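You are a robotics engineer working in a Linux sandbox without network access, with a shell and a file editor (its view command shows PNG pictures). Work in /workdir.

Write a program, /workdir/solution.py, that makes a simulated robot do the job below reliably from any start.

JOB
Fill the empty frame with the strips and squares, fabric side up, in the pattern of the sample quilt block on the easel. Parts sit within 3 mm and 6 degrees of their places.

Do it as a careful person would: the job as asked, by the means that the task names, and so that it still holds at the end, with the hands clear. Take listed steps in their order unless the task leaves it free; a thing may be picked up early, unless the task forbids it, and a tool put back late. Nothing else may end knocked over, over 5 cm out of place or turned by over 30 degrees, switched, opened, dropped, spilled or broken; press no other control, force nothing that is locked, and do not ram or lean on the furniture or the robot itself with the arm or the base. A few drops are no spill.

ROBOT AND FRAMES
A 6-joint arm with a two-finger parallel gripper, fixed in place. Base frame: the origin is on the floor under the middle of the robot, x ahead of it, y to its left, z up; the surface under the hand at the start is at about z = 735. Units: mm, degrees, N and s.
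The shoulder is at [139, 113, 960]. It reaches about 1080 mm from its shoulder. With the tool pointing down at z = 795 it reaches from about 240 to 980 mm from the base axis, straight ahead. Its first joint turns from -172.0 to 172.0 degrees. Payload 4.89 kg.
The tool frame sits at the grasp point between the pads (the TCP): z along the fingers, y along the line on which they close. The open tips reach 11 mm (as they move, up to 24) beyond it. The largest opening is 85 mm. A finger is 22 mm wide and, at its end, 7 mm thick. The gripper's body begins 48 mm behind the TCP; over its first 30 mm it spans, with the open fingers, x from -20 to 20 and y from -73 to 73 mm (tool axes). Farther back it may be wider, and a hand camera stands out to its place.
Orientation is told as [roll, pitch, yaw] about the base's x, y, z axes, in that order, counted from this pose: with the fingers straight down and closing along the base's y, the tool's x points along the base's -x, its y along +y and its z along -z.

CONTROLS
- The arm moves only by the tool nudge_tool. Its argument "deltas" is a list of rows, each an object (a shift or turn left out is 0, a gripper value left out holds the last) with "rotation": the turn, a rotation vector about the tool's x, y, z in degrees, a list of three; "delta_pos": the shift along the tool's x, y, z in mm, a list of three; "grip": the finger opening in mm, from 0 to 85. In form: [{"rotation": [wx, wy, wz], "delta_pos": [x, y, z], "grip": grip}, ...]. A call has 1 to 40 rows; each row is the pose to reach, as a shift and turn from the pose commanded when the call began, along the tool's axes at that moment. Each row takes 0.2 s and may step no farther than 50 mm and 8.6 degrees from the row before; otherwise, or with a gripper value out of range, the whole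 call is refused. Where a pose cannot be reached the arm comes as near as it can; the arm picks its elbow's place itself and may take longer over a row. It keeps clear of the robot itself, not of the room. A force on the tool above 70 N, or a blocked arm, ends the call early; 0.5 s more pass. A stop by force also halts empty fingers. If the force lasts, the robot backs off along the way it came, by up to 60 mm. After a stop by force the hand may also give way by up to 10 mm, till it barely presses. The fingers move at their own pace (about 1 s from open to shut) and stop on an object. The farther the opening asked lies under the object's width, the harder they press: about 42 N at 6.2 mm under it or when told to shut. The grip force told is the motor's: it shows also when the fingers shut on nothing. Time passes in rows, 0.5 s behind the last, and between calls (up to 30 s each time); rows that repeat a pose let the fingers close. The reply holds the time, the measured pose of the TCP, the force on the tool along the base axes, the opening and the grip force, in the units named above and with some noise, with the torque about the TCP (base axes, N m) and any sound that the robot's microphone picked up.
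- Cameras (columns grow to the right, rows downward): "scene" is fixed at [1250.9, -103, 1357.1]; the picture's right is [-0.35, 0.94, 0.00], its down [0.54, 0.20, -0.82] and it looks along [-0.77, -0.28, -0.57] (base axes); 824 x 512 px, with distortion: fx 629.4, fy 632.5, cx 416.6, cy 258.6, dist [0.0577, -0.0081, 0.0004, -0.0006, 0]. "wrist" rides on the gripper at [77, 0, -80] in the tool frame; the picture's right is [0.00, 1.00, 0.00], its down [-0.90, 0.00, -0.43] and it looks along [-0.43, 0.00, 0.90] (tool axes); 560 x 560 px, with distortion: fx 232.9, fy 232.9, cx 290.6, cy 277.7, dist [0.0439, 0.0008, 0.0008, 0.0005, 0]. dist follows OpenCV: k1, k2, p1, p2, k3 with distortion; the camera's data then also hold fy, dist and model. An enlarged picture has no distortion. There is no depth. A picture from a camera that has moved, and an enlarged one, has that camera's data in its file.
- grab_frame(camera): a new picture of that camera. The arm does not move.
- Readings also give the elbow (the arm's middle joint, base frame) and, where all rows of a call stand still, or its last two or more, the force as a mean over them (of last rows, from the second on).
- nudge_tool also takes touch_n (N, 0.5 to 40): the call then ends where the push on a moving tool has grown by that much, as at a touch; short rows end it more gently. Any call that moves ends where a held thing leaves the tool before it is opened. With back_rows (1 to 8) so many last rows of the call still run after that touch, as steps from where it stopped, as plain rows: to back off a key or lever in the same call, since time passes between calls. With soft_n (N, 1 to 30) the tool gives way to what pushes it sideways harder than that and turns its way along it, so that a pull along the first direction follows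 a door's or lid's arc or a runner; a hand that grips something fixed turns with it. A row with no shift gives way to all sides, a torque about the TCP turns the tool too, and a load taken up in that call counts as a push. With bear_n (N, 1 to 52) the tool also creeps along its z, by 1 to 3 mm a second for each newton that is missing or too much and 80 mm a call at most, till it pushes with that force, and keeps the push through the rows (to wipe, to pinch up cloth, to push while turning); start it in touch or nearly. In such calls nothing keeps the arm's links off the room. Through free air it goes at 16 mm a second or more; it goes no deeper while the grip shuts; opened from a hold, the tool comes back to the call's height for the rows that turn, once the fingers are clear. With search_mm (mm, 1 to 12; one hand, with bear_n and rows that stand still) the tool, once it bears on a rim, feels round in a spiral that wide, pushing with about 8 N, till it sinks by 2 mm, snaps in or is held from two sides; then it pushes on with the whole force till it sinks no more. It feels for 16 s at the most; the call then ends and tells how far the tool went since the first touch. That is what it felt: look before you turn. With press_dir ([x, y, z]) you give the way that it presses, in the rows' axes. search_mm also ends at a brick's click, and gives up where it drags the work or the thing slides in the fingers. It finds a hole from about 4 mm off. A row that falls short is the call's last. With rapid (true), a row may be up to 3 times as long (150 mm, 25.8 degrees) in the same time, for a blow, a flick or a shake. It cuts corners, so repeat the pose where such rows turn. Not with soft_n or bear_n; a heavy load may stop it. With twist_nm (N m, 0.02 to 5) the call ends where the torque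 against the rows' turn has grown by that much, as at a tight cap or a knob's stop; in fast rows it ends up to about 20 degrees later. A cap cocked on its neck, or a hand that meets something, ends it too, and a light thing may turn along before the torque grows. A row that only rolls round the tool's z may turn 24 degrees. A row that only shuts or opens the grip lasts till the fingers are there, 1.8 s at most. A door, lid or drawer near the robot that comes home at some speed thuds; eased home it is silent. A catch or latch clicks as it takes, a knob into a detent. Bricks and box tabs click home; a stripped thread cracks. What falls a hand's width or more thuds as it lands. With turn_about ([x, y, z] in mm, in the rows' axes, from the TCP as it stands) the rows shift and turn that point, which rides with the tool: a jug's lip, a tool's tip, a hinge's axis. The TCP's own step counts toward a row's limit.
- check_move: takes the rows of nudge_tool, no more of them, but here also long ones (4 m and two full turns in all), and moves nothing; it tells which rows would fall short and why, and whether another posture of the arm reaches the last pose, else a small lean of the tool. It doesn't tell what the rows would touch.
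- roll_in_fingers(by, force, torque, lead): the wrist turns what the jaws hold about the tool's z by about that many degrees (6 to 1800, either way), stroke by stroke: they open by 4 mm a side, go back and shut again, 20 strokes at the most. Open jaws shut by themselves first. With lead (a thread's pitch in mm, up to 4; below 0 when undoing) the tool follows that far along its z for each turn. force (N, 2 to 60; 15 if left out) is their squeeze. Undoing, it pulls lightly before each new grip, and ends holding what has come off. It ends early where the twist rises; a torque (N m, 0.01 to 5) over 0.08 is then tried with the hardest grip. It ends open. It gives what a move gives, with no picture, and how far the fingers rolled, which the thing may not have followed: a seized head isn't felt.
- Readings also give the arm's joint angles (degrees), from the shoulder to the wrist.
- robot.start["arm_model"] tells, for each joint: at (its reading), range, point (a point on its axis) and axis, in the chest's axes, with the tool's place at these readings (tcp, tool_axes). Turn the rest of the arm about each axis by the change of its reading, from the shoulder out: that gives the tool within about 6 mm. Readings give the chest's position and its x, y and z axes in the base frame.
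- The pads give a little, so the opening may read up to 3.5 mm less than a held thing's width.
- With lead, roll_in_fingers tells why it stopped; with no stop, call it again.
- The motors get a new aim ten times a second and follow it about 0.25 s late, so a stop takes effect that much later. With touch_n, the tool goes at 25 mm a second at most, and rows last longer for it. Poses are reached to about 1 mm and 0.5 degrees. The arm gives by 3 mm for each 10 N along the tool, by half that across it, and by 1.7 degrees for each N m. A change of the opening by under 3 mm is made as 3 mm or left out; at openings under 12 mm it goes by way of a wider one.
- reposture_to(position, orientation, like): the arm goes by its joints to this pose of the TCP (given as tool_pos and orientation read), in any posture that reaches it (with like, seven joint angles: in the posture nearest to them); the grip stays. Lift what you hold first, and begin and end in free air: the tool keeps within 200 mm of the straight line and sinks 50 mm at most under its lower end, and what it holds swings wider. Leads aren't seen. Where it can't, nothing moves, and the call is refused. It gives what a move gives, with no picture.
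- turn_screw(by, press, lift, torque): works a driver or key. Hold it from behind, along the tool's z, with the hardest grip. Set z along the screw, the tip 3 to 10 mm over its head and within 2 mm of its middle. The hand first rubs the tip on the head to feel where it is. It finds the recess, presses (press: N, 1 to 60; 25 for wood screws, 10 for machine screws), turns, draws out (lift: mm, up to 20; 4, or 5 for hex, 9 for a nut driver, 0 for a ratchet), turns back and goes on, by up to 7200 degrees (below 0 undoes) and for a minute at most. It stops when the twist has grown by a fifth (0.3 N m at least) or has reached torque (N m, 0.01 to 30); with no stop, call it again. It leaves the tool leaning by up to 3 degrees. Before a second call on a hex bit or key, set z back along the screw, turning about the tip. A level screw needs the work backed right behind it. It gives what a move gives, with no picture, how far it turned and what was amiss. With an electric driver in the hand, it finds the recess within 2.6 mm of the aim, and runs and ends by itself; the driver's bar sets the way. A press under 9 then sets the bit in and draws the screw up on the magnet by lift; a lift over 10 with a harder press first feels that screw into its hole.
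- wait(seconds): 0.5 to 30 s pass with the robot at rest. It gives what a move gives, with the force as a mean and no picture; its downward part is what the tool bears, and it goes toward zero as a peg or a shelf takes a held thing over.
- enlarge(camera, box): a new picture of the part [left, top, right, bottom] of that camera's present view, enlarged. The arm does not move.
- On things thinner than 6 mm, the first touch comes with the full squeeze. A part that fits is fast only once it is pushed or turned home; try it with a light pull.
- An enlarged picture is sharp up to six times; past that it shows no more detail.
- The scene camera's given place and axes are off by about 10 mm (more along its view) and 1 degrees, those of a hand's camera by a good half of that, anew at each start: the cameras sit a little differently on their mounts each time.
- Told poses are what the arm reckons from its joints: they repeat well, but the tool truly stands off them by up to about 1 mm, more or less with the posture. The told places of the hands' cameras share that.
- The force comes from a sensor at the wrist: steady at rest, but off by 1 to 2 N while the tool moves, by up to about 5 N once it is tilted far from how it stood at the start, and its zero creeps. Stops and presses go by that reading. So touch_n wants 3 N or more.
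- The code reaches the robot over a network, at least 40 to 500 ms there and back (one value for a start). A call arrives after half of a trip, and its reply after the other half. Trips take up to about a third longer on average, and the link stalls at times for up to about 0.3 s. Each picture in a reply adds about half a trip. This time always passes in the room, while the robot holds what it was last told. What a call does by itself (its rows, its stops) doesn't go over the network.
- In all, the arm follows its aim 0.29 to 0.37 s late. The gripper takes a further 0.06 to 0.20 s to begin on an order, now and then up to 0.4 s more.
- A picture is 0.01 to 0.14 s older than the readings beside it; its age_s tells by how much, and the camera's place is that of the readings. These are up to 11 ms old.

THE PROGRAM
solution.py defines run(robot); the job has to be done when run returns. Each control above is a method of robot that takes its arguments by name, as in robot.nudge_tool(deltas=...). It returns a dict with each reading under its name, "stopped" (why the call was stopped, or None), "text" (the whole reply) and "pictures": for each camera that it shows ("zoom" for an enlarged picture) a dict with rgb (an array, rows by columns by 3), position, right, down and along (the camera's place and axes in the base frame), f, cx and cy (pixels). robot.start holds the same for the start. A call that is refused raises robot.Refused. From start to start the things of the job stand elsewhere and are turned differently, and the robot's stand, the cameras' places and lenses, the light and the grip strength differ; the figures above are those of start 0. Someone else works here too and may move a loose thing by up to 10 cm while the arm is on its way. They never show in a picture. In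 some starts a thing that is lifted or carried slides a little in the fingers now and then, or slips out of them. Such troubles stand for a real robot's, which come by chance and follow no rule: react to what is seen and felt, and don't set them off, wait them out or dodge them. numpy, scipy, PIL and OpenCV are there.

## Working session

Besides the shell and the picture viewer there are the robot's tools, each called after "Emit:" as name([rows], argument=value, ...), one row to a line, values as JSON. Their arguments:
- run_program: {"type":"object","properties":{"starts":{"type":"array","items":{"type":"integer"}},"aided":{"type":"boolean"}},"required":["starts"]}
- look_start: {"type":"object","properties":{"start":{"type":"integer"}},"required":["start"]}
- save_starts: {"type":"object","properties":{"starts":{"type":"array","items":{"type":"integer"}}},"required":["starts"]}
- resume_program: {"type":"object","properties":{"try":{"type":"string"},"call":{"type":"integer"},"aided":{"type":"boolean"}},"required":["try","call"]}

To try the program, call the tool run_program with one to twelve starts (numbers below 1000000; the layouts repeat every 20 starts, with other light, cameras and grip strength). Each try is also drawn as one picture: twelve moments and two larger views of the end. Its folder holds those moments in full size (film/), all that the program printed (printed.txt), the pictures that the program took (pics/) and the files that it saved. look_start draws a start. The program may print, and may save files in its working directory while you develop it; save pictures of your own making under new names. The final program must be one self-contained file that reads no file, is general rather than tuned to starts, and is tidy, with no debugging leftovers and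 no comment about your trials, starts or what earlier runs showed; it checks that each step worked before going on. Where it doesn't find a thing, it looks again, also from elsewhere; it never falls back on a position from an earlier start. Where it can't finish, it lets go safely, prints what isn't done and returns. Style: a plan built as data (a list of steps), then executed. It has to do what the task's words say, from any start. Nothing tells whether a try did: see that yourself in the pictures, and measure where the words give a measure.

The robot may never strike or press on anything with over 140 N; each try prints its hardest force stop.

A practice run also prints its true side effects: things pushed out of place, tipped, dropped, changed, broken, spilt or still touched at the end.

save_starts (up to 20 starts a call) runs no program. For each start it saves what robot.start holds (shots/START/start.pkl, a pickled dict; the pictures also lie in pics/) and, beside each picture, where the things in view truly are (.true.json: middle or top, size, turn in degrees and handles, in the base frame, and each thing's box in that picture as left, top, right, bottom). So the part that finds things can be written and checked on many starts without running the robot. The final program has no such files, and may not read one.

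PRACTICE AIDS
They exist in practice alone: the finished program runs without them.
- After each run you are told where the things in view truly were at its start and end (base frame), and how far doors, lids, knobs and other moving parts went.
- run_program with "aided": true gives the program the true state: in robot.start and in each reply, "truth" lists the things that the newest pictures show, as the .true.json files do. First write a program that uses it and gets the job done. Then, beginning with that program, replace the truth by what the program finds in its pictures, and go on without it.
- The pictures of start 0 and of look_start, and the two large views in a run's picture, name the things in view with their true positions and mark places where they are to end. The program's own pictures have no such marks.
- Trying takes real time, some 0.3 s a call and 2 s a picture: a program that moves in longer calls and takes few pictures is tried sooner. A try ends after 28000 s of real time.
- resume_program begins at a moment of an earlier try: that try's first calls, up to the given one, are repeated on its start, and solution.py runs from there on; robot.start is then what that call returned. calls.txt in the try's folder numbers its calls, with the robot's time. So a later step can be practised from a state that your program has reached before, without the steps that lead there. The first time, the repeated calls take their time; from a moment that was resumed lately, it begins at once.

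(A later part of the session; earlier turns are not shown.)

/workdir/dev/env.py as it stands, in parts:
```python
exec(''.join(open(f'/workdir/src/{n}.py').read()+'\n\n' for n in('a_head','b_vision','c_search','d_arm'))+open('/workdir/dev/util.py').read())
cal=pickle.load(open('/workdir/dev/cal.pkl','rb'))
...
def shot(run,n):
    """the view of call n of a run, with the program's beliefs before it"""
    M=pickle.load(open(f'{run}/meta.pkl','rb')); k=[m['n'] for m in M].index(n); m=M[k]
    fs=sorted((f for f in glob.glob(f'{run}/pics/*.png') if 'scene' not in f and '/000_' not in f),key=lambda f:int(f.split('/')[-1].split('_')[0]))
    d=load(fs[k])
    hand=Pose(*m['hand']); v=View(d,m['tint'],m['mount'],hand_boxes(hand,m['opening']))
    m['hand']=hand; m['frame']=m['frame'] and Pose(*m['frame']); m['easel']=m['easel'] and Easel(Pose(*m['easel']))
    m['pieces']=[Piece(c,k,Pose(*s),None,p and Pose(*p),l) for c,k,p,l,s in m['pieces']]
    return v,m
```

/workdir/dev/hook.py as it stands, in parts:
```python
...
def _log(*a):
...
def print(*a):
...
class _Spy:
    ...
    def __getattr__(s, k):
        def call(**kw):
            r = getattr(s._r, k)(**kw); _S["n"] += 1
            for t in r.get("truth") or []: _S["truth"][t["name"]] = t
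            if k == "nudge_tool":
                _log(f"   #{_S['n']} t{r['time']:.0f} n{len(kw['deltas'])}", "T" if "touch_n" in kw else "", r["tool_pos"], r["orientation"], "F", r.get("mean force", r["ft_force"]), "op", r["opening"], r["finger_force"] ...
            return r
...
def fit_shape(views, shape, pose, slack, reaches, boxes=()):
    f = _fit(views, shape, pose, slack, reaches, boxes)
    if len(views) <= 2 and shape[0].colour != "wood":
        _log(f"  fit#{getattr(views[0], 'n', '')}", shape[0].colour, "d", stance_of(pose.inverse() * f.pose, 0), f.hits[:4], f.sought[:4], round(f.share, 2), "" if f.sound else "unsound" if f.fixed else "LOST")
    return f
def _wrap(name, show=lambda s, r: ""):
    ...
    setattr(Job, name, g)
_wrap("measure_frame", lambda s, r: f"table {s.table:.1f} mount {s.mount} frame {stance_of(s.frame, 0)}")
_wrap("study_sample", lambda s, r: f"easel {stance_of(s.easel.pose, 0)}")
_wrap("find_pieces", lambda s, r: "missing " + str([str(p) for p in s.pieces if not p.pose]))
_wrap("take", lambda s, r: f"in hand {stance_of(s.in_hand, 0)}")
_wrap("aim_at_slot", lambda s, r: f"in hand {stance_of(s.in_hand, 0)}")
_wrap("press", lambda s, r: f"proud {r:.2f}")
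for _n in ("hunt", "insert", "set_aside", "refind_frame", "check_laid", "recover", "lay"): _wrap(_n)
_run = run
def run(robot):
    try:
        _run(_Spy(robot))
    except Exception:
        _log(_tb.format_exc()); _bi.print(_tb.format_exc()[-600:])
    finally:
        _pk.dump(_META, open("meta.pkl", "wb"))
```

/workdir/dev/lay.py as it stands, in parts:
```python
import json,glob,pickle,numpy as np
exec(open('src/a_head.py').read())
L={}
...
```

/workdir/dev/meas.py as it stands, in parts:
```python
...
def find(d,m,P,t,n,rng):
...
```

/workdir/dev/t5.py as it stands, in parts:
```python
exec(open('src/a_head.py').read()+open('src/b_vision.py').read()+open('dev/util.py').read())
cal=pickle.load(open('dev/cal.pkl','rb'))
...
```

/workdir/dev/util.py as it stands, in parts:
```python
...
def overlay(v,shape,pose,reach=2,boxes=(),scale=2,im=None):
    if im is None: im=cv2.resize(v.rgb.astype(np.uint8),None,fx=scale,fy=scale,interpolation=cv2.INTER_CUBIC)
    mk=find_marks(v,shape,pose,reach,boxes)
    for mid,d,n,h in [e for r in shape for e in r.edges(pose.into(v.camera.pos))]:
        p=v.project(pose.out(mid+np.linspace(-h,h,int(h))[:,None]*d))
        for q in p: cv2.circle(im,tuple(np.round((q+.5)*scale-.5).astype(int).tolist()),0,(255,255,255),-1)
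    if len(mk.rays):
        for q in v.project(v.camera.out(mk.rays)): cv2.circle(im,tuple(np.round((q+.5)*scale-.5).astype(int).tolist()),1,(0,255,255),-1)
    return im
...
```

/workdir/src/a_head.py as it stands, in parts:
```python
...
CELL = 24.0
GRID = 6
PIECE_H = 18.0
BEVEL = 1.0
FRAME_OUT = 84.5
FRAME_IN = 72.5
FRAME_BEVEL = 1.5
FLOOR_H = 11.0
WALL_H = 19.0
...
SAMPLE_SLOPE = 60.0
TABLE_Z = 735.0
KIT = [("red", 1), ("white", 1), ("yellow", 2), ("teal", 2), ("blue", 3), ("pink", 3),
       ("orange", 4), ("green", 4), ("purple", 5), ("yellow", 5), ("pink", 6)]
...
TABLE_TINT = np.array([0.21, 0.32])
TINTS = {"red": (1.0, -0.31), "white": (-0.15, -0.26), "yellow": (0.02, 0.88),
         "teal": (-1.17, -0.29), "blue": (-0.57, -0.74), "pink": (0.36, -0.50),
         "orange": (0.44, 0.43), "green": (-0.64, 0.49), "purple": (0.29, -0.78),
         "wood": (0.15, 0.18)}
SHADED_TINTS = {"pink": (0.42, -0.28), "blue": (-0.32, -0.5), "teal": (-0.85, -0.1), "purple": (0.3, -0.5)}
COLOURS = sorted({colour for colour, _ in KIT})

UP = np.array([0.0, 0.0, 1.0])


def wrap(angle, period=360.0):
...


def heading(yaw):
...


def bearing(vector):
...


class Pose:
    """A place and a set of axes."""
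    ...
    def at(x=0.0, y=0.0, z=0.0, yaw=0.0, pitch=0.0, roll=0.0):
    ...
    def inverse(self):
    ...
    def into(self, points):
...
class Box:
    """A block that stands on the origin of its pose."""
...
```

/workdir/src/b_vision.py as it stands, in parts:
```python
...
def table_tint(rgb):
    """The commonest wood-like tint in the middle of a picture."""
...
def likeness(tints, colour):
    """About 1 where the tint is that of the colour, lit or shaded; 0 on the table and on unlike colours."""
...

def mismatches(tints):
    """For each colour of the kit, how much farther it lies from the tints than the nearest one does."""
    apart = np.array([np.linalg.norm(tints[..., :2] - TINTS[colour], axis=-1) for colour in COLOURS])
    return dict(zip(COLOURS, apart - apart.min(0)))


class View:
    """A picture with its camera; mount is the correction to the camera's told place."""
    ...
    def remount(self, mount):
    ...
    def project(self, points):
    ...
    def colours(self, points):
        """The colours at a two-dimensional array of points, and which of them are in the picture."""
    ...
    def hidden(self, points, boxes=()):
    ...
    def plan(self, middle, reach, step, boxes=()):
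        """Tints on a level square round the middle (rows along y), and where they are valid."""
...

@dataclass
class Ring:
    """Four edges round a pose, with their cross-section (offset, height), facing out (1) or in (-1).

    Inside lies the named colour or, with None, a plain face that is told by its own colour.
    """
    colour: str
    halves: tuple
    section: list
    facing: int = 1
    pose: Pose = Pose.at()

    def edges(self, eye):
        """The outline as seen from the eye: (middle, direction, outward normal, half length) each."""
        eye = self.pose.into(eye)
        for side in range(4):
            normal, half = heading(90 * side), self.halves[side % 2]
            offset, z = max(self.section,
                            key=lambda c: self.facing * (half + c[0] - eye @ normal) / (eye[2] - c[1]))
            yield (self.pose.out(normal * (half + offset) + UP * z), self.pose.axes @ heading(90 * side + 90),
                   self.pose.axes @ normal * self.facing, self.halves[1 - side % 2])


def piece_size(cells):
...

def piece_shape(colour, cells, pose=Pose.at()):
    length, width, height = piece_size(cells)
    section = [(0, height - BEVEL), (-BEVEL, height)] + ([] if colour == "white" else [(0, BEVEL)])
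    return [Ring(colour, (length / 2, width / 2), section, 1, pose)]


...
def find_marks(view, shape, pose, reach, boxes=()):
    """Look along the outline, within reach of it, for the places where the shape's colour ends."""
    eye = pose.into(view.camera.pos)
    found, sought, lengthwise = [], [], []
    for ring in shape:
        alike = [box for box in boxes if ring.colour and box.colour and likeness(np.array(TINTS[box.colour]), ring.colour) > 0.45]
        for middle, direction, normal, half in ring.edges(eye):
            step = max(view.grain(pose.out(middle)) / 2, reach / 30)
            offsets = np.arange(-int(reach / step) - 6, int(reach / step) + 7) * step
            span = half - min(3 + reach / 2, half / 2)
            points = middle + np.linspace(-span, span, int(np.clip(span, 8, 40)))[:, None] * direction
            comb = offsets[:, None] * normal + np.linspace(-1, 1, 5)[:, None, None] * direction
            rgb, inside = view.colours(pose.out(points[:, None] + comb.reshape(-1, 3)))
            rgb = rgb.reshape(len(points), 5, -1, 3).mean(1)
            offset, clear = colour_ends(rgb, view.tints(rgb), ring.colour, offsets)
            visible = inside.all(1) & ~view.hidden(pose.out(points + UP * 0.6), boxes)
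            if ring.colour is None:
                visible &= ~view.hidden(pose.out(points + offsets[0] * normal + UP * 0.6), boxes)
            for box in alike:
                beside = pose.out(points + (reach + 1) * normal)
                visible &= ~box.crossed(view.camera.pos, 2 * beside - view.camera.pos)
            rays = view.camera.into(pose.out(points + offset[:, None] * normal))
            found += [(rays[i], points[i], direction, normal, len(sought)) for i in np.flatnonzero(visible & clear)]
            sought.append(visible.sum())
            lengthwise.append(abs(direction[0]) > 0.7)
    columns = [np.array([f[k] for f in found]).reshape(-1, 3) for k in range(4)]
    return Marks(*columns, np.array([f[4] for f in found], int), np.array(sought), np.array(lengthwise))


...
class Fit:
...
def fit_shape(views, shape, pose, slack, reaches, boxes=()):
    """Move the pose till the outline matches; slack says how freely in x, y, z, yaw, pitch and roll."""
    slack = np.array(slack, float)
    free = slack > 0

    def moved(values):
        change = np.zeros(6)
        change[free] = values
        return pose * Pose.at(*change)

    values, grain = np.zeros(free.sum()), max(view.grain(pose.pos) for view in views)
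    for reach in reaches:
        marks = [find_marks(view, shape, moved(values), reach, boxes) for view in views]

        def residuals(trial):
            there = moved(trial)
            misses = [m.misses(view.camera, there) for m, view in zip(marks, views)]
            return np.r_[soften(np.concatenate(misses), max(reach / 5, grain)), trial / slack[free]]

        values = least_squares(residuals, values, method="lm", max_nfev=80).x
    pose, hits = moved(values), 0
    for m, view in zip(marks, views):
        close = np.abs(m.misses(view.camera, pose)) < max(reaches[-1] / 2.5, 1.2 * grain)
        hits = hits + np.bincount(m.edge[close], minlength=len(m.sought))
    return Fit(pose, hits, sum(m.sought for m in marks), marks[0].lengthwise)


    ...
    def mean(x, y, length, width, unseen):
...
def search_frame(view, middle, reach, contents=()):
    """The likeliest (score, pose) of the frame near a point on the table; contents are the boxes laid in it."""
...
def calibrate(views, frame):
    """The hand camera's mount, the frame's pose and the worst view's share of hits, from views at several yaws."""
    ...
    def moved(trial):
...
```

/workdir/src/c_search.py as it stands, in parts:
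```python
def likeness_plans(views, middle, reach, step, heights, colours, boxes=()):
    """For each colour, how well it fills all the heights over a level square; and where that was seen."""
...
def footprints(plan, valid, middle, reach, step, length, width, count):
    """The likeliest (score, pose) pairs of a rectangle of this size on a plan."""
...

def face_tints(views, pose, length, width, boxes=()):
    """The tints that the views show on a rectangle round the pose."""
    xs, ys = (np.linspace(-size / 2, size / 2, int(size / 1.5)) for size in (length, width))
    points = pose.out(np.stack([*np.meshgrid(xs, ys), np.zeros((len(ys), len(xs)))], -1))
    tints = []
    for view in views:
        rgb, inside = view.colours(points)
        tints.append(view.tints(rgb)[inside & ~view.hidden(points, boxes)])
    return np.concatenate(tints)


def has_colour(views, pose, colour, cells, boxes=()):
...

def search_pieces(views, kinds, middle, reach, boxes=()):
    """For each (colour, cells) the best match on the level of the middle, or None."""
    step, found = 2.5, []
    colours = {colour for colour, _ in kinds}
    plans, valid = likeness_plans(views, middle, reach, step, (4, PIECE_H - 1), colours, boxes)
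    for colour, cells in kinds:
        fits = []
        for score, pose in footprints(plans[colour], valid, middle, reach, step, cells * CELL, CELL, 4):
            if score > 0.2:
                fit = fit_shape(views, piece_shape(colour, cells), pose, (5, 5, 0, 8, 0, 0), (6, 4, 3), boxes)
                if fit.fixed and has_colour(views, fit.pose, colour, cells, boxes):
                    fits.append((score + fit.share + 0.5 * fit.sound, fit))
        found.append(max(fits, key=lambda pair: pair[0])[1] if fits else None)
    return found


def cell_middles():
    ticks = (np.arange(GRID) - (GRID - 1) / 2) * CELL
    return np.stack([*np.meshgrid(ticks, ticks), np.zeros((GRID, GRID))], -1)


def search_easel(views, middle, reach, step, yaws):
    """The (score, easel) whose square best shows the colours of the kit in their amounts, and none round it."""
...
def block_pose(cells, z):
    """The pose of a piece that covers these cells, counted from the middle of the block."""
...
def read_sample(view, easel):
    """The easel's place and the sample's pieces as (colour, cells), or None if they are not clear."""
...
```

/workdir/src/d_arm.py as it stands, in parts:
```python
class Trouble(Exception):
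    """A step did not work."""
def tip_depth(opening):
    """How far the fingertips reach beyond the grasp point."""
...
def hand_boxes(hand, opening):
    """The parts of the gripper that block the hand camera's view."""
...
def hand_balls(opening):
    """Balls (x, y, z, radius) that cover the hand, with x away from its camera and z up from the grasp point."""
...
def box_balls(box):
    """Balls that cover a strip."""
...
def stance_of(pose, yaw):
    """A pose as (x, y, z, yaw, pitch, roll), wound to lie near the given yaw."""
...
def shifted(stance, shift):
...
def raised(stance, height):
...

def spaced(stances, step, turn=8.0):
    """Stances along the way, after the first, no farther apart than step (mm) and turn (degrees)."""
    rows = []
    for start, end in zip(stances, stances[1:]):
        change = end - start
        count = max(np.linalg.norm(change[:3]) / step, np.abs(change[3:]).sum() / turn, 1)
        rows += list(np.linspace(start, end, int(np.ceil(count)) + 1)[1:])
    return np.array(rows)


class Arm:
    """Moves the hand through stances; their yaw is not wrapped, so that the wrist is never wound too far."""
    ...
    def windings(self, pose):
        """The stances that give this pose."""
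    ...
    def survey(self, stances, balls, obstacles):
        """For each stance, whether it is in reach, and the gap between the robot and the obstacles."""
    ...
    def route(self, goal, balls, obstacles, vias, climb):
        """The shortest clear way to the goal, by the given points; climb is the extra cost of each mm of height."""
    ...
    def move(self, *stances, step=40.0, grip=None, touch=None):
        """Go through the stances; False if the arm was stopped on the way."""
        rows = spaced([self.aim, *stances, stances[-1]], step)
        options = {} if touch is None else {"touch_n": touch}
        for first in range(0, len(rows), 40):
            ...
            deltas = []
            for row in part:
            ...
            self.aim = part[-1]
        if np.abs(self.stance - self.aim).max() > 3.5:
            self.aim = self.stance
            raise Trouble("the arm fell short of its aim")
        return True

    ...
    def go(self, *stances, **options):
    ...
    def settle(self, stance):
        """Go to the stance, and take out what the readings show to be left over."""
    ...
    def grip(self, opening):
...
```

```bash
cd /workdir && cp -r src dev/src_v1 && python3 - <<'E'
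import re
def sub(path,old,new,count=1):
    s=open(path).read(); assert old in s,(path,old[:60]); open(path,'w').write(s.replace(old,new,count))
B='src/b_vision.py'
sub(B,'''    """Four edges round a pose, with their cross-section (offset, height), facing out (1) or in (-1).

    Inside lies the named colour or, with None, a plain face that is told by its own colour.
    """
    colour: str
    halves: tuple
    section: list
''','''    """Four edges round a pose, facing out (1) or in (-1), with the cross-sections (offset, height) they may show.

    Inside lies the named colour or, with None, a plain face that is told by its own colour.
    """
    colour: str
    halves: tuple
    sections: list
''')
sub(B,'''        """The outline as seen from the eye: (middle, direction, outward normal, half length) each."""
        eye = self.pose.into(eye)
        for side in range(4):
            normal, half = heading(90 * side), self.halves[side % 2]
            offset, z = max(self.section,
                            key=lambda c: self.facing * (half + c[0] - eye @ normal) / (eye[2] - c[1]))
            yield (self.pose.out(normal * (half + offset) + UP * z), self.pose.axes @ heading(90 * side + 90),
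                   self.pose.axes @ normal * self.facing, self.halves[1 - side % 2])
''','''        """The outline as seen from the eye: (side, middle, direction, outward normal, half length) each."""
        eye = self.pose.into(eye)
        for side in range(4):
            normal, half = heading(90 * side), self.halves[side % 2]

            def slope(corner):
                return self.facing * (half + corner[0] - eye @ normal) / max(eye[2] - corner[1], 1)

            for offset, z in {max(section, key=slope) for section in self.sections}:
                yield (side, self.pose.out(normal * (half + offset) + UP * z), self.pose.axes @ heading(90 * side + 90),
                       self.pose.axes @ normal * self.facing, self.halves[1 - side % 2])
''')
s=open(B).read()
a=s.index('def piece_shape('); b=s.index('@dataclass\nclass Marks')
s=s[:a]+'''def box_shape(colour, size, pose=Pose.at()):
    """The outline of a piece; the sides of a white one look white only where they are lit."""
    length, width, height = size
    top = [(0, height - BEVEL), (-BEVEL, height)]
    return [Ring(colour, (length / 2, width / 2), [top + [(0, BEVEL)]] + [top] * (colour == "white"), 1, pose)]


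def top_shape(colour, cells, pose):
    return [Ring(colour, (cells * CELL / 2, CELL / 2), [[(-BEVEL / 2, PIECE_H - BEVEL / 2)]], 1, pose)]


def frame_shape():
    return [Ring(None, (FRAME_OUT,) * 2, [[(0, WALL_H)]]),
            Ring("wood", (FRAME_IN,) * 2, [[(0, FLOOR_H), (0, WALL_H - FRAME_BEVEL)]], -1)]


'''+s[b:]
open(B,'w').write(s)
sub(B,'''    found, sought, lengthwise = [], [], []
    for ring in shape:
        alike = [box for box in boxes if ring.colour and box.colour and likeness(np.array(TINTS[box.colour]), ring.colour) > 0.45]
        for middle, direction, normal, half in ring.edges(eye):
''','''    found, sought, lengthwise = [], np.zeros(4 * len(shape), int), np.zeros(4 * len(shape), bool)
    for index, ring in enumerate(shape):
        alike = alike_boxes(boxes, ring.colour) if ring.colour else []
        for side, middle, direction, normal, half in ring.edges(eye):
''')
sub(B,'''            found += [(rays[i], points[i], direction, normal, len(sought)) for i in np.flatnonzero(visible & clear)]
            sought.append(visible.sum())
            lengthwise.append(abs(direction[0]) > 0.7)
''','''            edge = 4 * index + side
            found += [(rays[i], points[i], direction, normal, edge) for i in np.flatnonzero(visible & clear)]
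            sought[edge], lengthwise[edge] = max(sought[edge], visible.sum()), abs(direction[0]) > 0.7
''')
sub(B,"np.array([f[4] for f in found], int), np.array(sought), np.array(lengthwise))","np.array([f[4] for f in found], int), sought, lengthwise)")
sub(B,"hits = hits + np.bincount(m.edge[close], minlength=len(m.sought))","hits = hits + np.minimum(np.bincount(m.edge[close], minlength=len(m.sought)), m.sought)")
sub(B,'''def mismatches(tints):''','''def alike_boxes(boxes, colour):
    return [box for box in boxes if box.colour and likeness(np.array(TINTS[box.colour]), colour) > 0.45]


def mismatches(tints):''')

C='src/c_search.py'
sub(C,'''def face_tints(views, pose, length, width, boxes=()):
    """The tints that the views show on a rectangle round the pose."""
    xs, ys = (np.linspace(-size / 2, size / 2, int(size / 1.5)) for size in (length, width))
    points = pose.out(np.stack([*np.meshgrid(xs, ys), np.zeros((len(ys), len(xs)))], -1))
    tints = []
''','''def face_points(pose, length, width, step):
    xs, ys = (np.linspace(-size / 2, size / 2, int(size / step)) for size in (length, width))
    return pose.out(np.stack([*np.meshgrid(xs, ys), np.zeros((len(ys), len(xs)))], -1))


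def face_tints(views, pose, length, width, boxes=()):
    """The tints that the views show on a rectangle round the pose."""
    points, tints = face_points(pose, length, width, 1.5), []
''')
sub(C,'''def search_pieces(''','''def print_share(views, pose, cells, boxes=()):
    """How much of the piece's fabric side shows the small motifs of a print; PRINTED if it is out of sight."""
    face = pose * Pose.at(z=PIECE_H)
    points, marked = face_points(face, cells * CELL - 5, CELL - 5, 0.5), []
    for view in views:
        eye = face.into(view.camera.pos)
        if eye[2] > 0.25 * np.linalg.norm(eye):
            rgb, inside = view.colours(points)
            rgb = cv2.GaussianBlur(rgb, (0, 0), 1.0)
            ground = cv2.medianBlur(rgb.astype(np.uint8), 19)
            contrast = np.abs(np.log((rgb + 10) / (ground + 10.0))).max(-1)
            marked += list(contrast[inside & ~view.hidden(points, boxes)] > 0.13)
    return np.mean(marked) if len(marked) > 600 else PRINTED


def search_pieces(''')
sub(C,"fit_shape(views, piece_shape(colour, cells), pose, (5, 5, 0, 8, 0, 0), (6, 4, 3), boxes)","fit_shape(views, box_shape(colour, piece_size(cells)), pose, (5, 5, 0, 8, 0, 0), (6, 4, 3), boxes)")
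sub(C,'''def cell_middles():''','''def search_fallen(views, colour, cells, middle, reach, boxes):
    """Rough poses of the middle of a piece that may lie on other things, the likeliest first."""
    step, guesses = 2.5, []
    for height in (9, 19, 29, 39):
        level = middle + UP * height
        plans, valid = likeness_plans(views, level, reach, step, (-3, 4), [colour], boxes)
        guesses += footprints(plans[colour], valid, level, reach, step, cells * CELL, CELL, 3)
    known = [box for box in boxes if box.colour == colour]
    return [pose for score, pose in sorted(guesses, key=lambda guess: -guess[0])
            if score > 0.12 and all(box.distance(pose.pos) > 3 for box in known)]


def fit_fallen(views, colour, cells, middle, boxes):
    """The pose of a piece near the middle that may lie tilted, on its side or upside down; or None."""
    leans = [(0, 0), (0, 30), (0, -30)] + [(sign * 60 / (cells + 1), 0) for sign in (1, -1)]
    stands = [(CELL, PIECE_H, 0, (0, 180)), (PIECE_H, CELL, 0, (90, -90))] + [(PIECE_H, CELL, 90, (90, -90))] * (cells == 1)
    results = []
    for guess in search_fallen(views, colour, cells, middle, cells * CELL / 2 + 50, boxes)[:3]:
        for (width, height, turn, rolls), lean in product(stands, leans):
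            start = guess * Pose.at(0, 0, 0, turn, *lean) * Pose.at(z=-height / 2)
            shape = box_shape(colour, (cells * CELL, width, height))
            fit = fit_shape(views, shape, start, (8, 8, 8, 15, 15, 15), (9, 6, 3, 1.5), boxes)
            if fit.fixed and fit.pose.tilt < 55:
                poses = [fit.pose * Pose.at(z=height / 2, roll=roll) * Pose.at(z=-PIECE_H / 2) for roll in rolls]
                printed, pose = max(((print_share(views, pose, cells, boxes), pose) for pose in poses), key=lambda pair: pair[0])
                results.append((fit.share + 0.1 * (printed > PRINTED), pose))
        score, pose = max(results, key=lambda result: result[0], default=(0, None))
        if score > 0.9:
            break
    return pose if results and score > 0.55 else None


class Clutter:
    """Whatever is neither bare table nor one of the known boxes, as a level map."""
    REACH, STEP, HEIGHT = 600.0, 5.0, 60.0

    def __init__(self, views, middle, boxes):
        bare = seen = 0
        for view in views:
            tints, valid = view.plan(middle, self.REACH, self.STEP, boxes)
            bare, seen = bare + valid * (np.linalg.norm(tints[..., :2], axis=-1) < 0.16), seen + valid
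        free = bare > 0.5 * seen
        points = face_points(Pose.at(*middle), 2 * self.REACH, 2 * self.REACH, 2 * self.REACH / (len(free) + 0.5))
        for box in boxes:
            free |= box.distance(points) < 10
        free = cv2.morphologyEx(free.astype(np.uint8), cv2.MORPH_CLOSE, np.ones((3, 3), np.uint8))
        self.middle, self.gaps = middle, cv2.distanceTransform(free, cv2.DIST_L2, 3) * self.STEP

    def distance(self, points):
        local = points - self.middle
        index = np.clip(np.round((local[..., :2] + self.REACH) / self.STEP), 0, len(self.gaps) - 1).astype(int)
        return np.maximum(self.gaps[index[..., 1], index[..., 0]], local[..., 2] - self.HEIGHT)


def cell_middles():''')
sub('src/a_head.py','''COLOURS = sorted({colour for colour, _ in KIT})
''','''COLOURS = sorted({colour for colour, _ in KIT})

# A face is fabric if the motifs of a print cover more than this share of it.
PRINTED = 0.025
''')
sub('src/a_head.py','''



@dataclass
class Easel''','''


@dataclass
class Easel''')
D='src/d_arm.py'
sub(D,'''def spaced(''','''def backed(stance, distance):
    """The stance drawn back along the fingers."""
    return shifted(stance, Pose.at(*stance).axes[:, 2] * distance)


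def spaced(''')
sub(D,'''        if np.abs(self.stance - self.aim).max() > 3.5:
            self.aim = self.stance
            raise Trouble("the arm fell short of its aim")
''','''        if np.abs(self.stance - self.aim).max() > 3.5 + 0.4 * np.linalg.norm(self.reading["ft_force"]):
            self.aim = self.stance
            raise Trouble("the arm fell short of its aim")
''')
E
cat > src/e_job.py <<'E'
@dataclass(eq=False)
class Piece:
    """A strip or square: its slot in the frame, the way from there into free room, and where it lies.

    While its pose is in doubt, that is None and near tells where it was last.
    """
    colour: str
    cells: int
    slot: Pose
    room: np.ndarray
    pose: Pose = None
    near: np.ndarray = None
    laid: bool = False

    def __str__(self):
        return f"the {self.colour} square" if self.cells == 1 else f"the {self.colour} strip of {self.cells} cells"

    @property
    def turns(self):
        """The turns that leave the piece looking the same."""
        return range(0, 360, 90 if self.cells == 1 else 180)

    def box(self, pose=None):
        """The piece as a box that stands on its lowest face."""
        middle = (pose or self.pose) * Pose.at(z=PIECE_H / 2)
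        turns = [Pose.at(roll=roll) for roll in range(0, 360, 90)] + [Pose.at(pitch=pitch) for pitch in (90, -90)]
        turn = min(turns, key=lambda turn: (middle * turn).tilt)
        size = np.abs(piece_size(self.cells) @ turn.axes)
        return Box(middle * turn * Pose.at(z=-size[2] / 2), *size, self.colour)

    def shape(self, pose=Pose.at()):
        return box_shape(self.colour, piece_size(self.cells), pose)

    def lose(self, near=None):
        if near is not None or self.pose:
            self.near = self.pose.pos if near is None else near
        self.pose, self.laid = None, False


@dataclass
class Grasp:
    """Where the hand grips, how wide the piece is there, and how far the fingers open round it."""
    stance: np.ndarray
    width: float
    opening: float


@dataclass
class Load:
    """The piece in the hand, its pose there and its width between the pads."""
    piece: Piece
    pose: Pose
    width: float

    @property
    def straight(self):
        """Whether it is held level, by its sides, near its middle and with the fabric up."""
        return self.pose.tilt < 3 and abs(self.pose.pos[0]) < 13 and abs(self.width - CELL) < 1


def laying_order(tiling):
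    """The pieces from the outside in, so that each can be laid against the wall or the ones before it."""
    free, left, pieces = set(np.ndindex(GRID, GRID)), list(tiling), []

    def open_sides(cells):
        return [(x, y, 0.0) for x, y in ((1, 0), (-1, 0), (0, 1), (0, -1))
                if all((row + y, col + x) in free - set(cells) for row, col in cells)]

    while left:
        colour, cells = min(left, key=lambda entry: (len(open_sides(entry[1])), -len(entry[1])))
        room = np.array([*open_sides(cells), (0.0, 0.0, 0.0)][0])
        pieces.append(Piece(colour, len(cells), block_pose(cells, FLOOR_H), room))
        left.remove((colour, cells))
        free -= set(cells)
    return pieces


def square_to_pads(pose):
    """The pose in the hand that a piece takes when the pads have centred it and turned it flat against them."""
    middle = pose * Pose.at(z=PIECE_H / 2)
    across = middle.axes[:, np.abs(middle.axes[1]).argmax()]
    turn = Rotation.from_rotvec(np.cross(across, (0, np.sign(across[1]), 0))).as_matrix()
    return Pose(middle.pos * (1, 0, 1), turn @ middle.axes) * Pose.at(z=-PIECE_H / 2)


def tipping_leans(fabric):
    """Leans from which a piece, let go, falls with its fabric side nearer the top; that side faces this way now."""
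    x, y, z = np.round(fabric)
    return [Pose.at(roll=roll) for roll in (65, -65)] if z < 0 else [Pose.at(pitch=-48 * x, roll=48 * y)]


class Job:
    SURVEY_H = 315.0
    HOVER = 55.0
    CARRY_H = 40.0
    GRIP_DEPTH = 8.0
    EASE = 2.0
    SWAY = 1.3
    SNUG = 0.8

    def __init__(self, robot):
        self.robot, self.arm = robot, Arm(robot)
        self.lens, self.home = View(robot.start["pictures"]["wrist"], TABLE_TINT), self.arm.pose
        self.table, self.tint, self.mount = TABLE_Z, TABLE_TINT, np.zeros(6)
        self.frame = self.easel = self.clutter = self.load = None
        self.views, self.pieces, self.spots = [], [], []

    # What is known

    @property
    def laid(self):
        return [piece for piece in self.pieces if piece.laid]

    def on_table(self, point):
        return np.r_[point[:2], self.table]

    def table_box(self):
        return Box(Pose.at(z=self.table - 50), 4000, 4000, 50)

    def frame_box(self):
        return Box(self.frame, 2 * FRAME_OUT, 2 * FRAME_OUT, WALL_H)

    def low_boxes(self, piece=None):
        """The frame and the pieces other than this one, where they are known to be."""
        walls = [Box(self.frame * Pose.at(yaw=turn) * Pose.at((FRAME_OUT + FRAME_IN) / 2),
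                     FRAME_OUT - FRAME_IN, 2 * FRAME_OUT, WALL_H) for turn in range(0, 360, 90)]
        floor = Box(self.frame, 2 * FRAME_OUT, 2 * FRAME_OUT, FLOOR_H)
        return [floor, *walls, *(other.box() for other in self.pieces if other is not piece and other.pose)]

    def other_boxes(self, piece=None):
        """All that may hide the piece."""
        held = self.load and self.load.piece is not piece
        load = [self.load.piece.box(self.arm.pose * self.load.pose)] if held else []
        return self.easel.boxes() + self.low_boxes(piece) + load

    def set_frame(self, pose):
        for piece in self.laid:
            piece.pose = pose * self.frame.inverse() * piece.pose
        self.frame = pose

    # Moving

    def travel(self, goal, grip=None):
        """Take the hand to the goal by a way clear of the easel; a load is kept low."""
        balls = hand_balls(self.arm.opening)
        if grip is not None:
            balls = np.r_[balls, hand_balls(grip)]
        if self.load:
            balls = np.r_[balls, box_balls(self.load.piece.box(self.load.pose))]
        spots, low = [self.arm.aim[:3], goal[:3]], min(self.arm.aim[2], goal[2])
        spots += [spot + (self.arm.base - spot) * 0.15 for spot in spots]
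        if self.easel:
            spots += [self.easel.pose.out(heading(turn) * 230 + (0, 28, 0)) for turn in range(0, 360, 45)]
        heights = (low, max(self.arm.aim[2], goal[2]), self.table + 245)
        vias = {(x, y, max(z, low)) for x, y, _ in spots for z in heights}
        way = self.arm.route(goal, balls, [self.easel] if self.easel else [], vias, 0.01 if self.load else 0.0)
        if self.load:
            rows = spaced([self.arm.aim, *way], 10)
            lift = max(self.table + Clutter.HEIGHT + PIECE_H + tip_depth(CELL) - rows[:, 2].min(), 0)
            if self.arm.survey(rows, balls, [self.clutter])[1].min() < 0:
                way = [*raised(np.array([self.arm.aim, *way]), lift), goal]
        self.arm.go(*way, step=20 if self.load else 40, grip=grip)

    def best_stance(self, poses, opening):
        """The stance for whichever of these poses of the hand is in reach with most ease, or None."""
        stances = np.concatenate([self.arm.windings(pose) for pose in poses])
        reached, gap = self.arm.survey(stances, hand_balls(opening), [self.easel])
        costs = np.abs(stances[:, 3] - self.arm.aim[3]) + 40 * np.maximum(10 - gap, 0)
        costs[~reached | (gap < -3)] = np.inf
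        return stances[costs.argmin()] if np.isfinite(costs.min()) else None

    def tips(self):
        return self.arm.pose.pos[2] - tip_depth(self.arm.opening)

    def rise(self, height):
        """Lift the fingertips straight up to this height over the table."""
        self.arm.go(raised(self.arm.aim, max(self.table + height - self.tips(), 0)), step=12)

    def feel_down(self, lowest, force):
        """Lower the hand gently; True if it touched something before its fingertips came to the height."""
        return not self.arm.move(raised(self.arm.aim, lowest - self.tips()), step=1.5, touch=force)

    # Looking

    def look(self, box=None, margin=0.0):
        """A picture from the hand: all of it, or enlarged round a box."""
        if box is None:
            picture = self.robot.grab_frame(camera="wrist")["pictures"]["wrist"]
        else:
            pixels = self.lens.project(self.home.out(self.arm.pose.into(box.corners(margin))))
            limit = min(self.lens.rgb.shape[:2])
            low, high = np.clip([pixels.min(0), pixels.max(0)], 0, limit)
            size = max(*(high - low), limit / 4)
            left, top = np.clip((low + high - size) / 2, 0, limit - size)
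            window = [int(value) for value in (left, top, left + size, top + size)]
            picture = self.robot.enlarge(camera="wrist", box=window)["pictures"]["zoom"]
        return View(picture, self.tint, self.mount, hand_boxes(self.arm.pose, self.arm.opening))

    def look_round(self, point, turns):
        """Pictures from high over a point, with the hand at these turns of the wrist."""
        out = (point - self.arm.base) * (1, 1, 0)
        above = self.arm.base + out * np.clip(np.linalg.norm(out), 350, 790) / np.linalg.norm(out)
        yaws, views = self.arm.swing(above) + np.array(turns), []
        for yaw in sorted(yaws, key=lambda yaw: yaw * np.sign(yaws.mean() - self.arm.aim[3] + 1e-6)):
            self.travel(np.r_[above[:2], self.table + self.SURVEY_H, yaw, 0, 0], grip=85)
            views.append(self.look())
        return views

    def look_closely(self, box):
        """Close pictures of a box from as many of four sides as the hand can get to."""
        stances, views = [], []
        for turn in range(30, 360, 90):
            for side, back, height in product((0, 40, -40), (50, 0), (110, 170, 240)):
                hand = Pose.at(*self.on_table(box.pose.pos), box.pose.yaw + turn + side) * Pose.at(-back, 0, height)
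                stance = self.arm.windings(hand)[:1]
                reached, gap = self.arm.survey(stance, hand_balls(85), [self.easel])
                if reached[0] and gap[0] > 15:
                    stances.append(stance[0])
                    break
        for stance in sorted(stances, key=lambda stance: stance[3]):
            self.travel(stance, grip=85)
            views.append(self.look(box, 40))
        return views

    # Finding the frame and the sample

    def find_frame(self):
        """Find the frame with the fixed camera or by searching, and look at it and all round it from above."""
        self.rise(self.SURVEY_H - 30)
        picture = self.robot.grab_frame(camera="scene")["pictures"]["scene"]
        guess = search_frame(View(picture, table_tint(picture["rgb"])), self.on_table(self.arm.base), 950)[1].pos
        ahead = bearing(self.home.pos - self.arm.base)
        for point in (guess, *(self.arm.base + heading(ahead + turn) * 600 for turn in (0, 35, -35, 70, -70))):
            self.views = self.look_round(point, range(-150, 151, 60))
            self.tint = np.median([table_tint(view.rgb) for view in self.views], axis=0)
            for view in self.views:
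                view.tint[:2] = self.tint
            finds = [search_frame(view, self.on_table(self.arm.aim), 400) for view in self.views]
            score, self.frame = max(finds, key=lambda find: find[0])
            if score > 0.4 and sum(np.linalg.norm(pose.pos - self.frame.pos) < 40 for _, pose in finds) > 1:
                if np.linalg.norm((self.frame.pos - self.arm.aim[:3])[:2]) > 100:
                    self.views += self.look_round(self.frame.pos, range(-150, 151, 60))
                return
        raise Trouble("the frame was not found")

    def measure_frame(self):
        """Touch the frame's floor for its height, then look at it from four sides to true up the hand camera."""
        self.find_frame()
        self.travel(np.r_[self.frame.pos[:2], self.table + 90, self.arm.aim[3:]], grip=0)
        self.arm.go(raised(self.arm.aim, -35))
        if not self.feel_down(self.table - 10, 4):
            raise Trouble("the floor of the frame was not felt")
        touched = np.r_[self.arm.pose.pos[:2], self.tips() - FLOOR_H]
        self.rise(80)
        self.frame.pos[2], swing, views = touched[2], self.arm.swing(touched), []
        for index, turn in enumerate(np.array([135, 45, -45, -135]) * np.sign(self.arm.aim[3] - swing)):
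            hand = Pose.at(*self.frame.pos, swing + turn) * Pose.at(10, 25 * (-1) ** index, 120)
            self.travel(stance_of(hand, swing + turn), grip=85)
            views.append(self.look(self.frame_box(), 25))
        mount, self.frame, share = calibrate(views, self.frame)
        if share < 0.55 or np.abs(self.frame.into(touched)).max() > FRAME_IN - 14:
            raise Trouble("the views of the frame do not agree")
        self.table, self.mount = touched[2], mount
        for view in self.views:
            view.remount(mount)

    def study_sample(self):
        """Read the sample, and turn its pattern to lie in the frame as it looks from in front of the easel."""
        self.rise(self.SURVEY_H - 50)
        rough = search_easel(self.views, self.frame.pos, 390, 7.5, np.arange(0, 360, 10))[1]
        for side in (0, 35, -35):
            yaw = bearing(rough.pose.pos - self.frame.pos) + side
            hand = Pose.at(*(rough.face.pos - heading(yaw) * 130 + UP * 180), yaw, -25)
            stance = self.arm.windings(hand)[0]
            swing = self.arm.swing(hand.pos)
            stance[3] = np.clip(stance[3], swing - 150, swing + 150)
            if self.arm.survey(stance[None], hand_balls(85), [])[0][0]:
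                self.travel(stance, grip=85)
                result = read_sample(self.look(Box(rough.face, 144, 144, 0), 55), rough)
                if result:
                    self.easel, self.pieces = result[0], laying_order(result[1])
                    self.frame = self.frame * Pose.at(yaw=90 * round((self.easel.pose.yaw - self.frame.yaw) / 90))
                    return
        self.views = self.look_round(rough.pose.pos, range(-150, 151, 60))
        raise Trouble("the sample could not be read")

    def track_frame(self, view, reaches=(2.5, 1.5)):
        """Follow the frame and what is laid in it in a close view; False if it is not about where it was."""
        shape = frame_shape()[:1] + [ring for piece in self.laid for ring in piece.shape(piece.slot)]
        slack = (reaches[0], reaches[0], 0, reaches[0] / 2, 0, 0)
        fit = fit_shape([view], shape, self.frame, slack, reaches, self.other_boxes())
        if fit.fixed:
            self.set_frame(fit.pose)
        return fit.fixed

    def refind_frame(self):
        """Look for the frame after it has been moved."""
        middle = self.frame.pos
        for turn in (0, 120, -120):
            self.travel(np.r_[middle[:2], self.table + 240, self.arm.swing(middle) + turn, 0, 0])
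            view = self.look()
            contents, old = [piece.box(piece.slot) for piece in self.laid], self.frame
            pose = search_frame(view, middle, 240, contents)[1]
            self.set_frame(pose if contents else pose * Pose.at(yaw=90 * round((old.yaw - pose.yaw) / 90)))
            if self.track_frame(view, (6, 4, 2.5)):
                return
            self.set_frame(old)
        raise Trouble("the frame was not found again")

    # Finding the pieces

    def spot_pieces(self, views, middle, reach):
        """Note where the views show loose pieces lying flat on the table."""
        loose = [piece for piece in self.pieces if not piece.laid]
        boxes = self.easel.boxes() + [piece.box() for piece in self.laid]
        fits = search_pieces(views, [(p.colour, p.cells) for p in loose], self.on_table(middle), reach, boxes)
        for piece, fit in zip(loose, fits):
            piece.pose = fit.pose if fit else piece.pose

    def map_table(self):
        """Find the pieces, what else is about, and the spots among them that are surely on the table."""
        self.spot_pieces(self.views, self.frame.pos, 480)
        self.clutter = Clutter(self.views, self.frame.pos, self.low_boxes())
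        corners = np.concatenate([box.corners() for box in self.low_boxes()])
        hull = cv2.convexHull(corners[:, :2].astype(np.float32))
        points = face_points(Pose.at(*self.frame.pos), 700, 700, 25).reshape(-1, 3)
        self.spots = np.array([point for point in points if cv2.pointPolygonTest(hull, tuple(point[:2]), True) > 0])

    def confirm(self, piece):
        """Hover over a piece that should lie flat, till a close look shows just where; False if it does not."""
        for _ in range(3):
            grasp = piece.pose and piece.pose.tilt < 3 and self.choose_grasp(piece)
            if not grasp:
                return False
            self.travel(raised(grasp.stance, self.HOVER), grip=grasp.opening)
            view, boxes = self.look(piece.box(), 25), self.other_boxes(piece)
            fit = fit_shape([view], piece.shape(), piece.pose, (8, 8, 0, 8, 0, 0), (8, 4, 2), boxes)
            if not (fit.sound and has_colour([view], fit.pose, piece.colour, piece.cells, boxes)
                    and print_share([view], fit.pose, piece.cells, boxes) >= PRINTED):
                return False
            change, piece.pose = stance_of(piece.pose.inverse() * fit.pose, 0), fit.pose
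            if np.abs(change).max() < 10:
                break
        return True

    def study(self, piece, views, point):
        """Make out, from several sides, a piece that may have fallen anyhow; False if the views do not show it."""
        boxes = self.other_boxes(piece)
        for guess in search_fallen(views, piece.colour, piece.cells, self.on_table(point), 300, boxes)[:1]:
            close = self.look_closely(piece.box(guess))
            if close:
                self.track_frame(close[-1], (5, 3, 1.5))
                piece.pose = fit_fallen(close, piece.colour, piece.cells, self.on_table(guess.pos), self.other_boxes(piece))
        return piece.pose is not None

    def make_out(self, piece):
        """Make sure how the piece lies; if it is not where it was, look for it from ever more places."""
        if self.confirm(piece):
            return
        piece.lose()
        ring = [self.frame.out(heading(turn) * 280) for turn in range(0, 360, 60)]
        for point in (piece.near, self.easel.pose.out([0, 150, 0]), self.frame.pos, *ring):
            if point is not None:
                views = self.look_round(point, (-120, 0, 120))
                self.spot_pieces(views, point, 330)
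                if self.confirm(piece):
                    return
                piece.lose()
                if self.study(piece, views, point):
                    return
        raise Trouble(f"{piece} was not found")

    # Taking up and putting aside

    def choose_grasp(self, piece, pose=None):
        """The plainest grasp that is in reach and leaves room for the hand, or None."""
        box, fabric, best = piece.box(pose), (pose or piece.pose).axes[:, 2], (np.inf, None)
        low = [self.table_box(), *(other for other in self.low_boxes(piece) if other.distance(box.pose.pos) < 220)]
        for turn, slack, depth in product(range(0, 360, 90), (12, 6), (self.GRIP_DEPTH, 4.5)):
            length, width = (box.width, box.length) if turn % 180 else (box.length, box.width)
            top = box.pose * Pose.at(z=box.height, yaw=turn)
            extra = 40 * (slack < 12) + 60 * (depth < self.GRIP_DEPTH) + 80 * (width > CELL + 1)
            extra += 50 * (abs(fabric @ top.axes[:, 0]) > 0.7)
            if width + slack > 85 or extra > best[0]:
                continue
            stances, costs = [], []
            offsets = np.arange(-round(length / CELL) + 1, round(length / CELL)) * CELL / 2
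            for offset, pitch, roll in product(offsets, range(-24, 25, 6), range(-18, 19, 6)):
                hand = top * Pose.at(offset, 0, -depth - 0.1 * abs(roll), 0, pitch, roll) * Pose.at(z=tip_depth(width))
                stances.append(self.arm.windings(hand)[0])
                costs.append(extra + abs(offset) + 3 * abs(pitch) + 4 * abs(roll))
            stances, balls = np.array(stances), hand_balls(width + slack)
            reached, gap = self.arm.survey(stances, balls, [self.easel])
            reached_above, gap_above = self.arm.survey(raised(stances, self.HOVER), balls, [self.easel])
            gap, low_gap = np.minimum(gap, gap_above), self.arm.survey(stances, balls, low)[1]
            costs += 5 * np.maximum(10 - gap, 0) + 25 * np.maximum(1.4 - low_gap, 0)
            costs += 0.05 * np.abs(stances[:, 3] - self.arm.aim[3])
            costs[~(reached & reached_above & (gap > 1) & (low_gap > -1))] = np.inf
            if costs.min() < best[0]:
                best = costs.min(), Grasp(stances[costs.argmin()], width, width + slack)
        return best[1]

    def holding(self):
        return self.load is not None and self.arm.opening > self.load.width - 4.5

    def take(self, piece, grasp):
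        """Grip the piece by the upper part of its sides and lift it."""
        above, close = raised(grasp.stance, self.HOVER), backed(grasp.stance, self.GRIP_DEPTH + 6)
        if np.abs(above - self.arm.aim).max() > 15 or abs(self.arm.opening - grasp.opening) > 3:
            self.travel(above, grip=grasp.opening)
        self.arm.go(raised(close, 16), close, step=20)
        if not self.arm.move(grasp.stance, step=2, touch=5):
            piece.lose()
            raise Trouble(f"the fingers met something at {piece}")
        self.arm.grip(grasp.width - 7)
        self.load = Load(piece, square_to_pads(self.arm.pose.inverse() * piece.pose), grasp.width)
        piece.lose()
        if not self.holding() or self.arm.opening > grasp.width + 3:
            self.load = None
            raise Trouble(f"{piece} was not gripped")
        self.arm.go(raised(self.arm.aim, self.CARRY_H), step=10)

    def release(self):
        self.arm.grip(min(self.load.width + 7, 85))
        self.load = None

    def resting_stance(self):
        """A stance that sets the load on a free spot: level if its fabric side is up, else ready to tip over."""
        piece, box = self.load.piece, self.load.piece.box(self.load.pose)
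        balls = np.r_[hand_balls(min(self.load.width + 12, 85)), box_balls(box)]
        obstacles = [self.easel, self.clutter, self.frame_box(), *self.low_boxes(piece)]
        spots = self.spots[np.min([obstacle.distance(self.spots + UP * 9) for obstacle in obstacles], 0) > 25]
        stances, costs = [], []
        for lean, yaw in product(tipping_leans(box.pose.axes.T @ self.load.pose.axes[:, 2]), range(0, 360, 20)):
            hand = Pose.at(yaw=yaw) * lean * box.pose.inverse()
            lowest = min(hand.out(box.corners())[:, 2].min(), (hand.out(balls[:, :3])[:, 2] - balls[:, 3])[:-len(box_balls(box))].min() - 2)
            for spot in spots:
                stances.append(self.arm.windings(hand.shifted(self.on_table(spot) - UP * lowest))[0])
        stances = np.array(stances).reshape(-1, 6)
        reached, gap = self.arm.survey(stances, balls, obstacles)
        reached &= self.arm.survey(raised(stances, 120), balls, [])[0] & (gap > 3)
        if not reached.any():
            raise Trouble("there is no free place on the table")
        costs = (np.linalg.norm(stances[:, :3] - self.frame.pos, axis=1) + 10 * np.maximum(25 - gap, 0)
                 + 0.5 * np.linalg.norm(stances[:, :4] - self.arm.aim[:4], axis=1))
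        return stances[np.where(reached, costs, np.inf).argmin()]

    def set_aside(self):
        """Put the load down on the table, where it can be taken up afresh."""
        load, stance = self.load, self.resting_stance()
        self.travel(raised(stance, self.CARRY_H + 10))
        self.arm.go(raised(stance, 20), step=10)
        self.arm.move(raised(stance, -3), step=1.5, touch=6)
        pose = self.arm.pose * load.pose
        self.release()
        load.piece.lose(pose.pos)
        self.arm.go(backed(self.arm.aim, 25), step=5)
        self.rise(65)
        if pose.tilt < 10:
            load.piece.pose = Pose.at(*self.on_table(pose.pos), pose.yaw)

    def push(self, foot, way, distance):
        """With shut fingers, push what has its near side's foot at this point along the way."""
        start = foot - way * (FINGER + 3) + UP * (3.5 + tip_depth(0))
        stance = self.best_stance([Pose.at(*start, bearing(way) + turn) for turn in (90, -90)], 0)
        if stance is None:
            raise Trouble("the hand has no room to push")
        self.travel(raised(stance, max(self.arm.aim[2] - stance[2], 25)), grip=0)
        self.arm.settle(raised(stance, 20))
        if not self.arm.move(raised(self.arm.aim, -20), step=2.5, touch=4):
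            raise Trouble("the fingers met something beside what they were to push")
        self.arm.move(shifted(self.arm.aim, way * (3 + distance)), step=1.5 + distance / 20, touch=10)
        clear = shifted(self.arm.aim, -way * 3)
        self.arm.go(clear, raised(clear, 20), raised(clear, 60), step=12)

    def shove(self, piece):
        """Push a piece that is hemmed in to where it can be gripped."""
        box, others = piece.box(), self.low_boxes(piece) + [self.easel, self.clutter]
        for distance, turn in product(range(15, 160, 15), range(0, 360, 90)):
            way = heading(box.pose.yaw + turn)
            foot = box.pose.pos - way * (box.width if turn % 180 else box.length) / 2
            fingers = [foot - way * (FINGER + 3) + np.cross(way, UP) * side + UP * 12 for side in (-4, 4)]
            path = [box_balls(box)[:, :3] + way * part for part in range(0, distance + 1, 5)]
            if (min(other.distance(np.concatenate([fingers, *path])).min() for other in others) > 8
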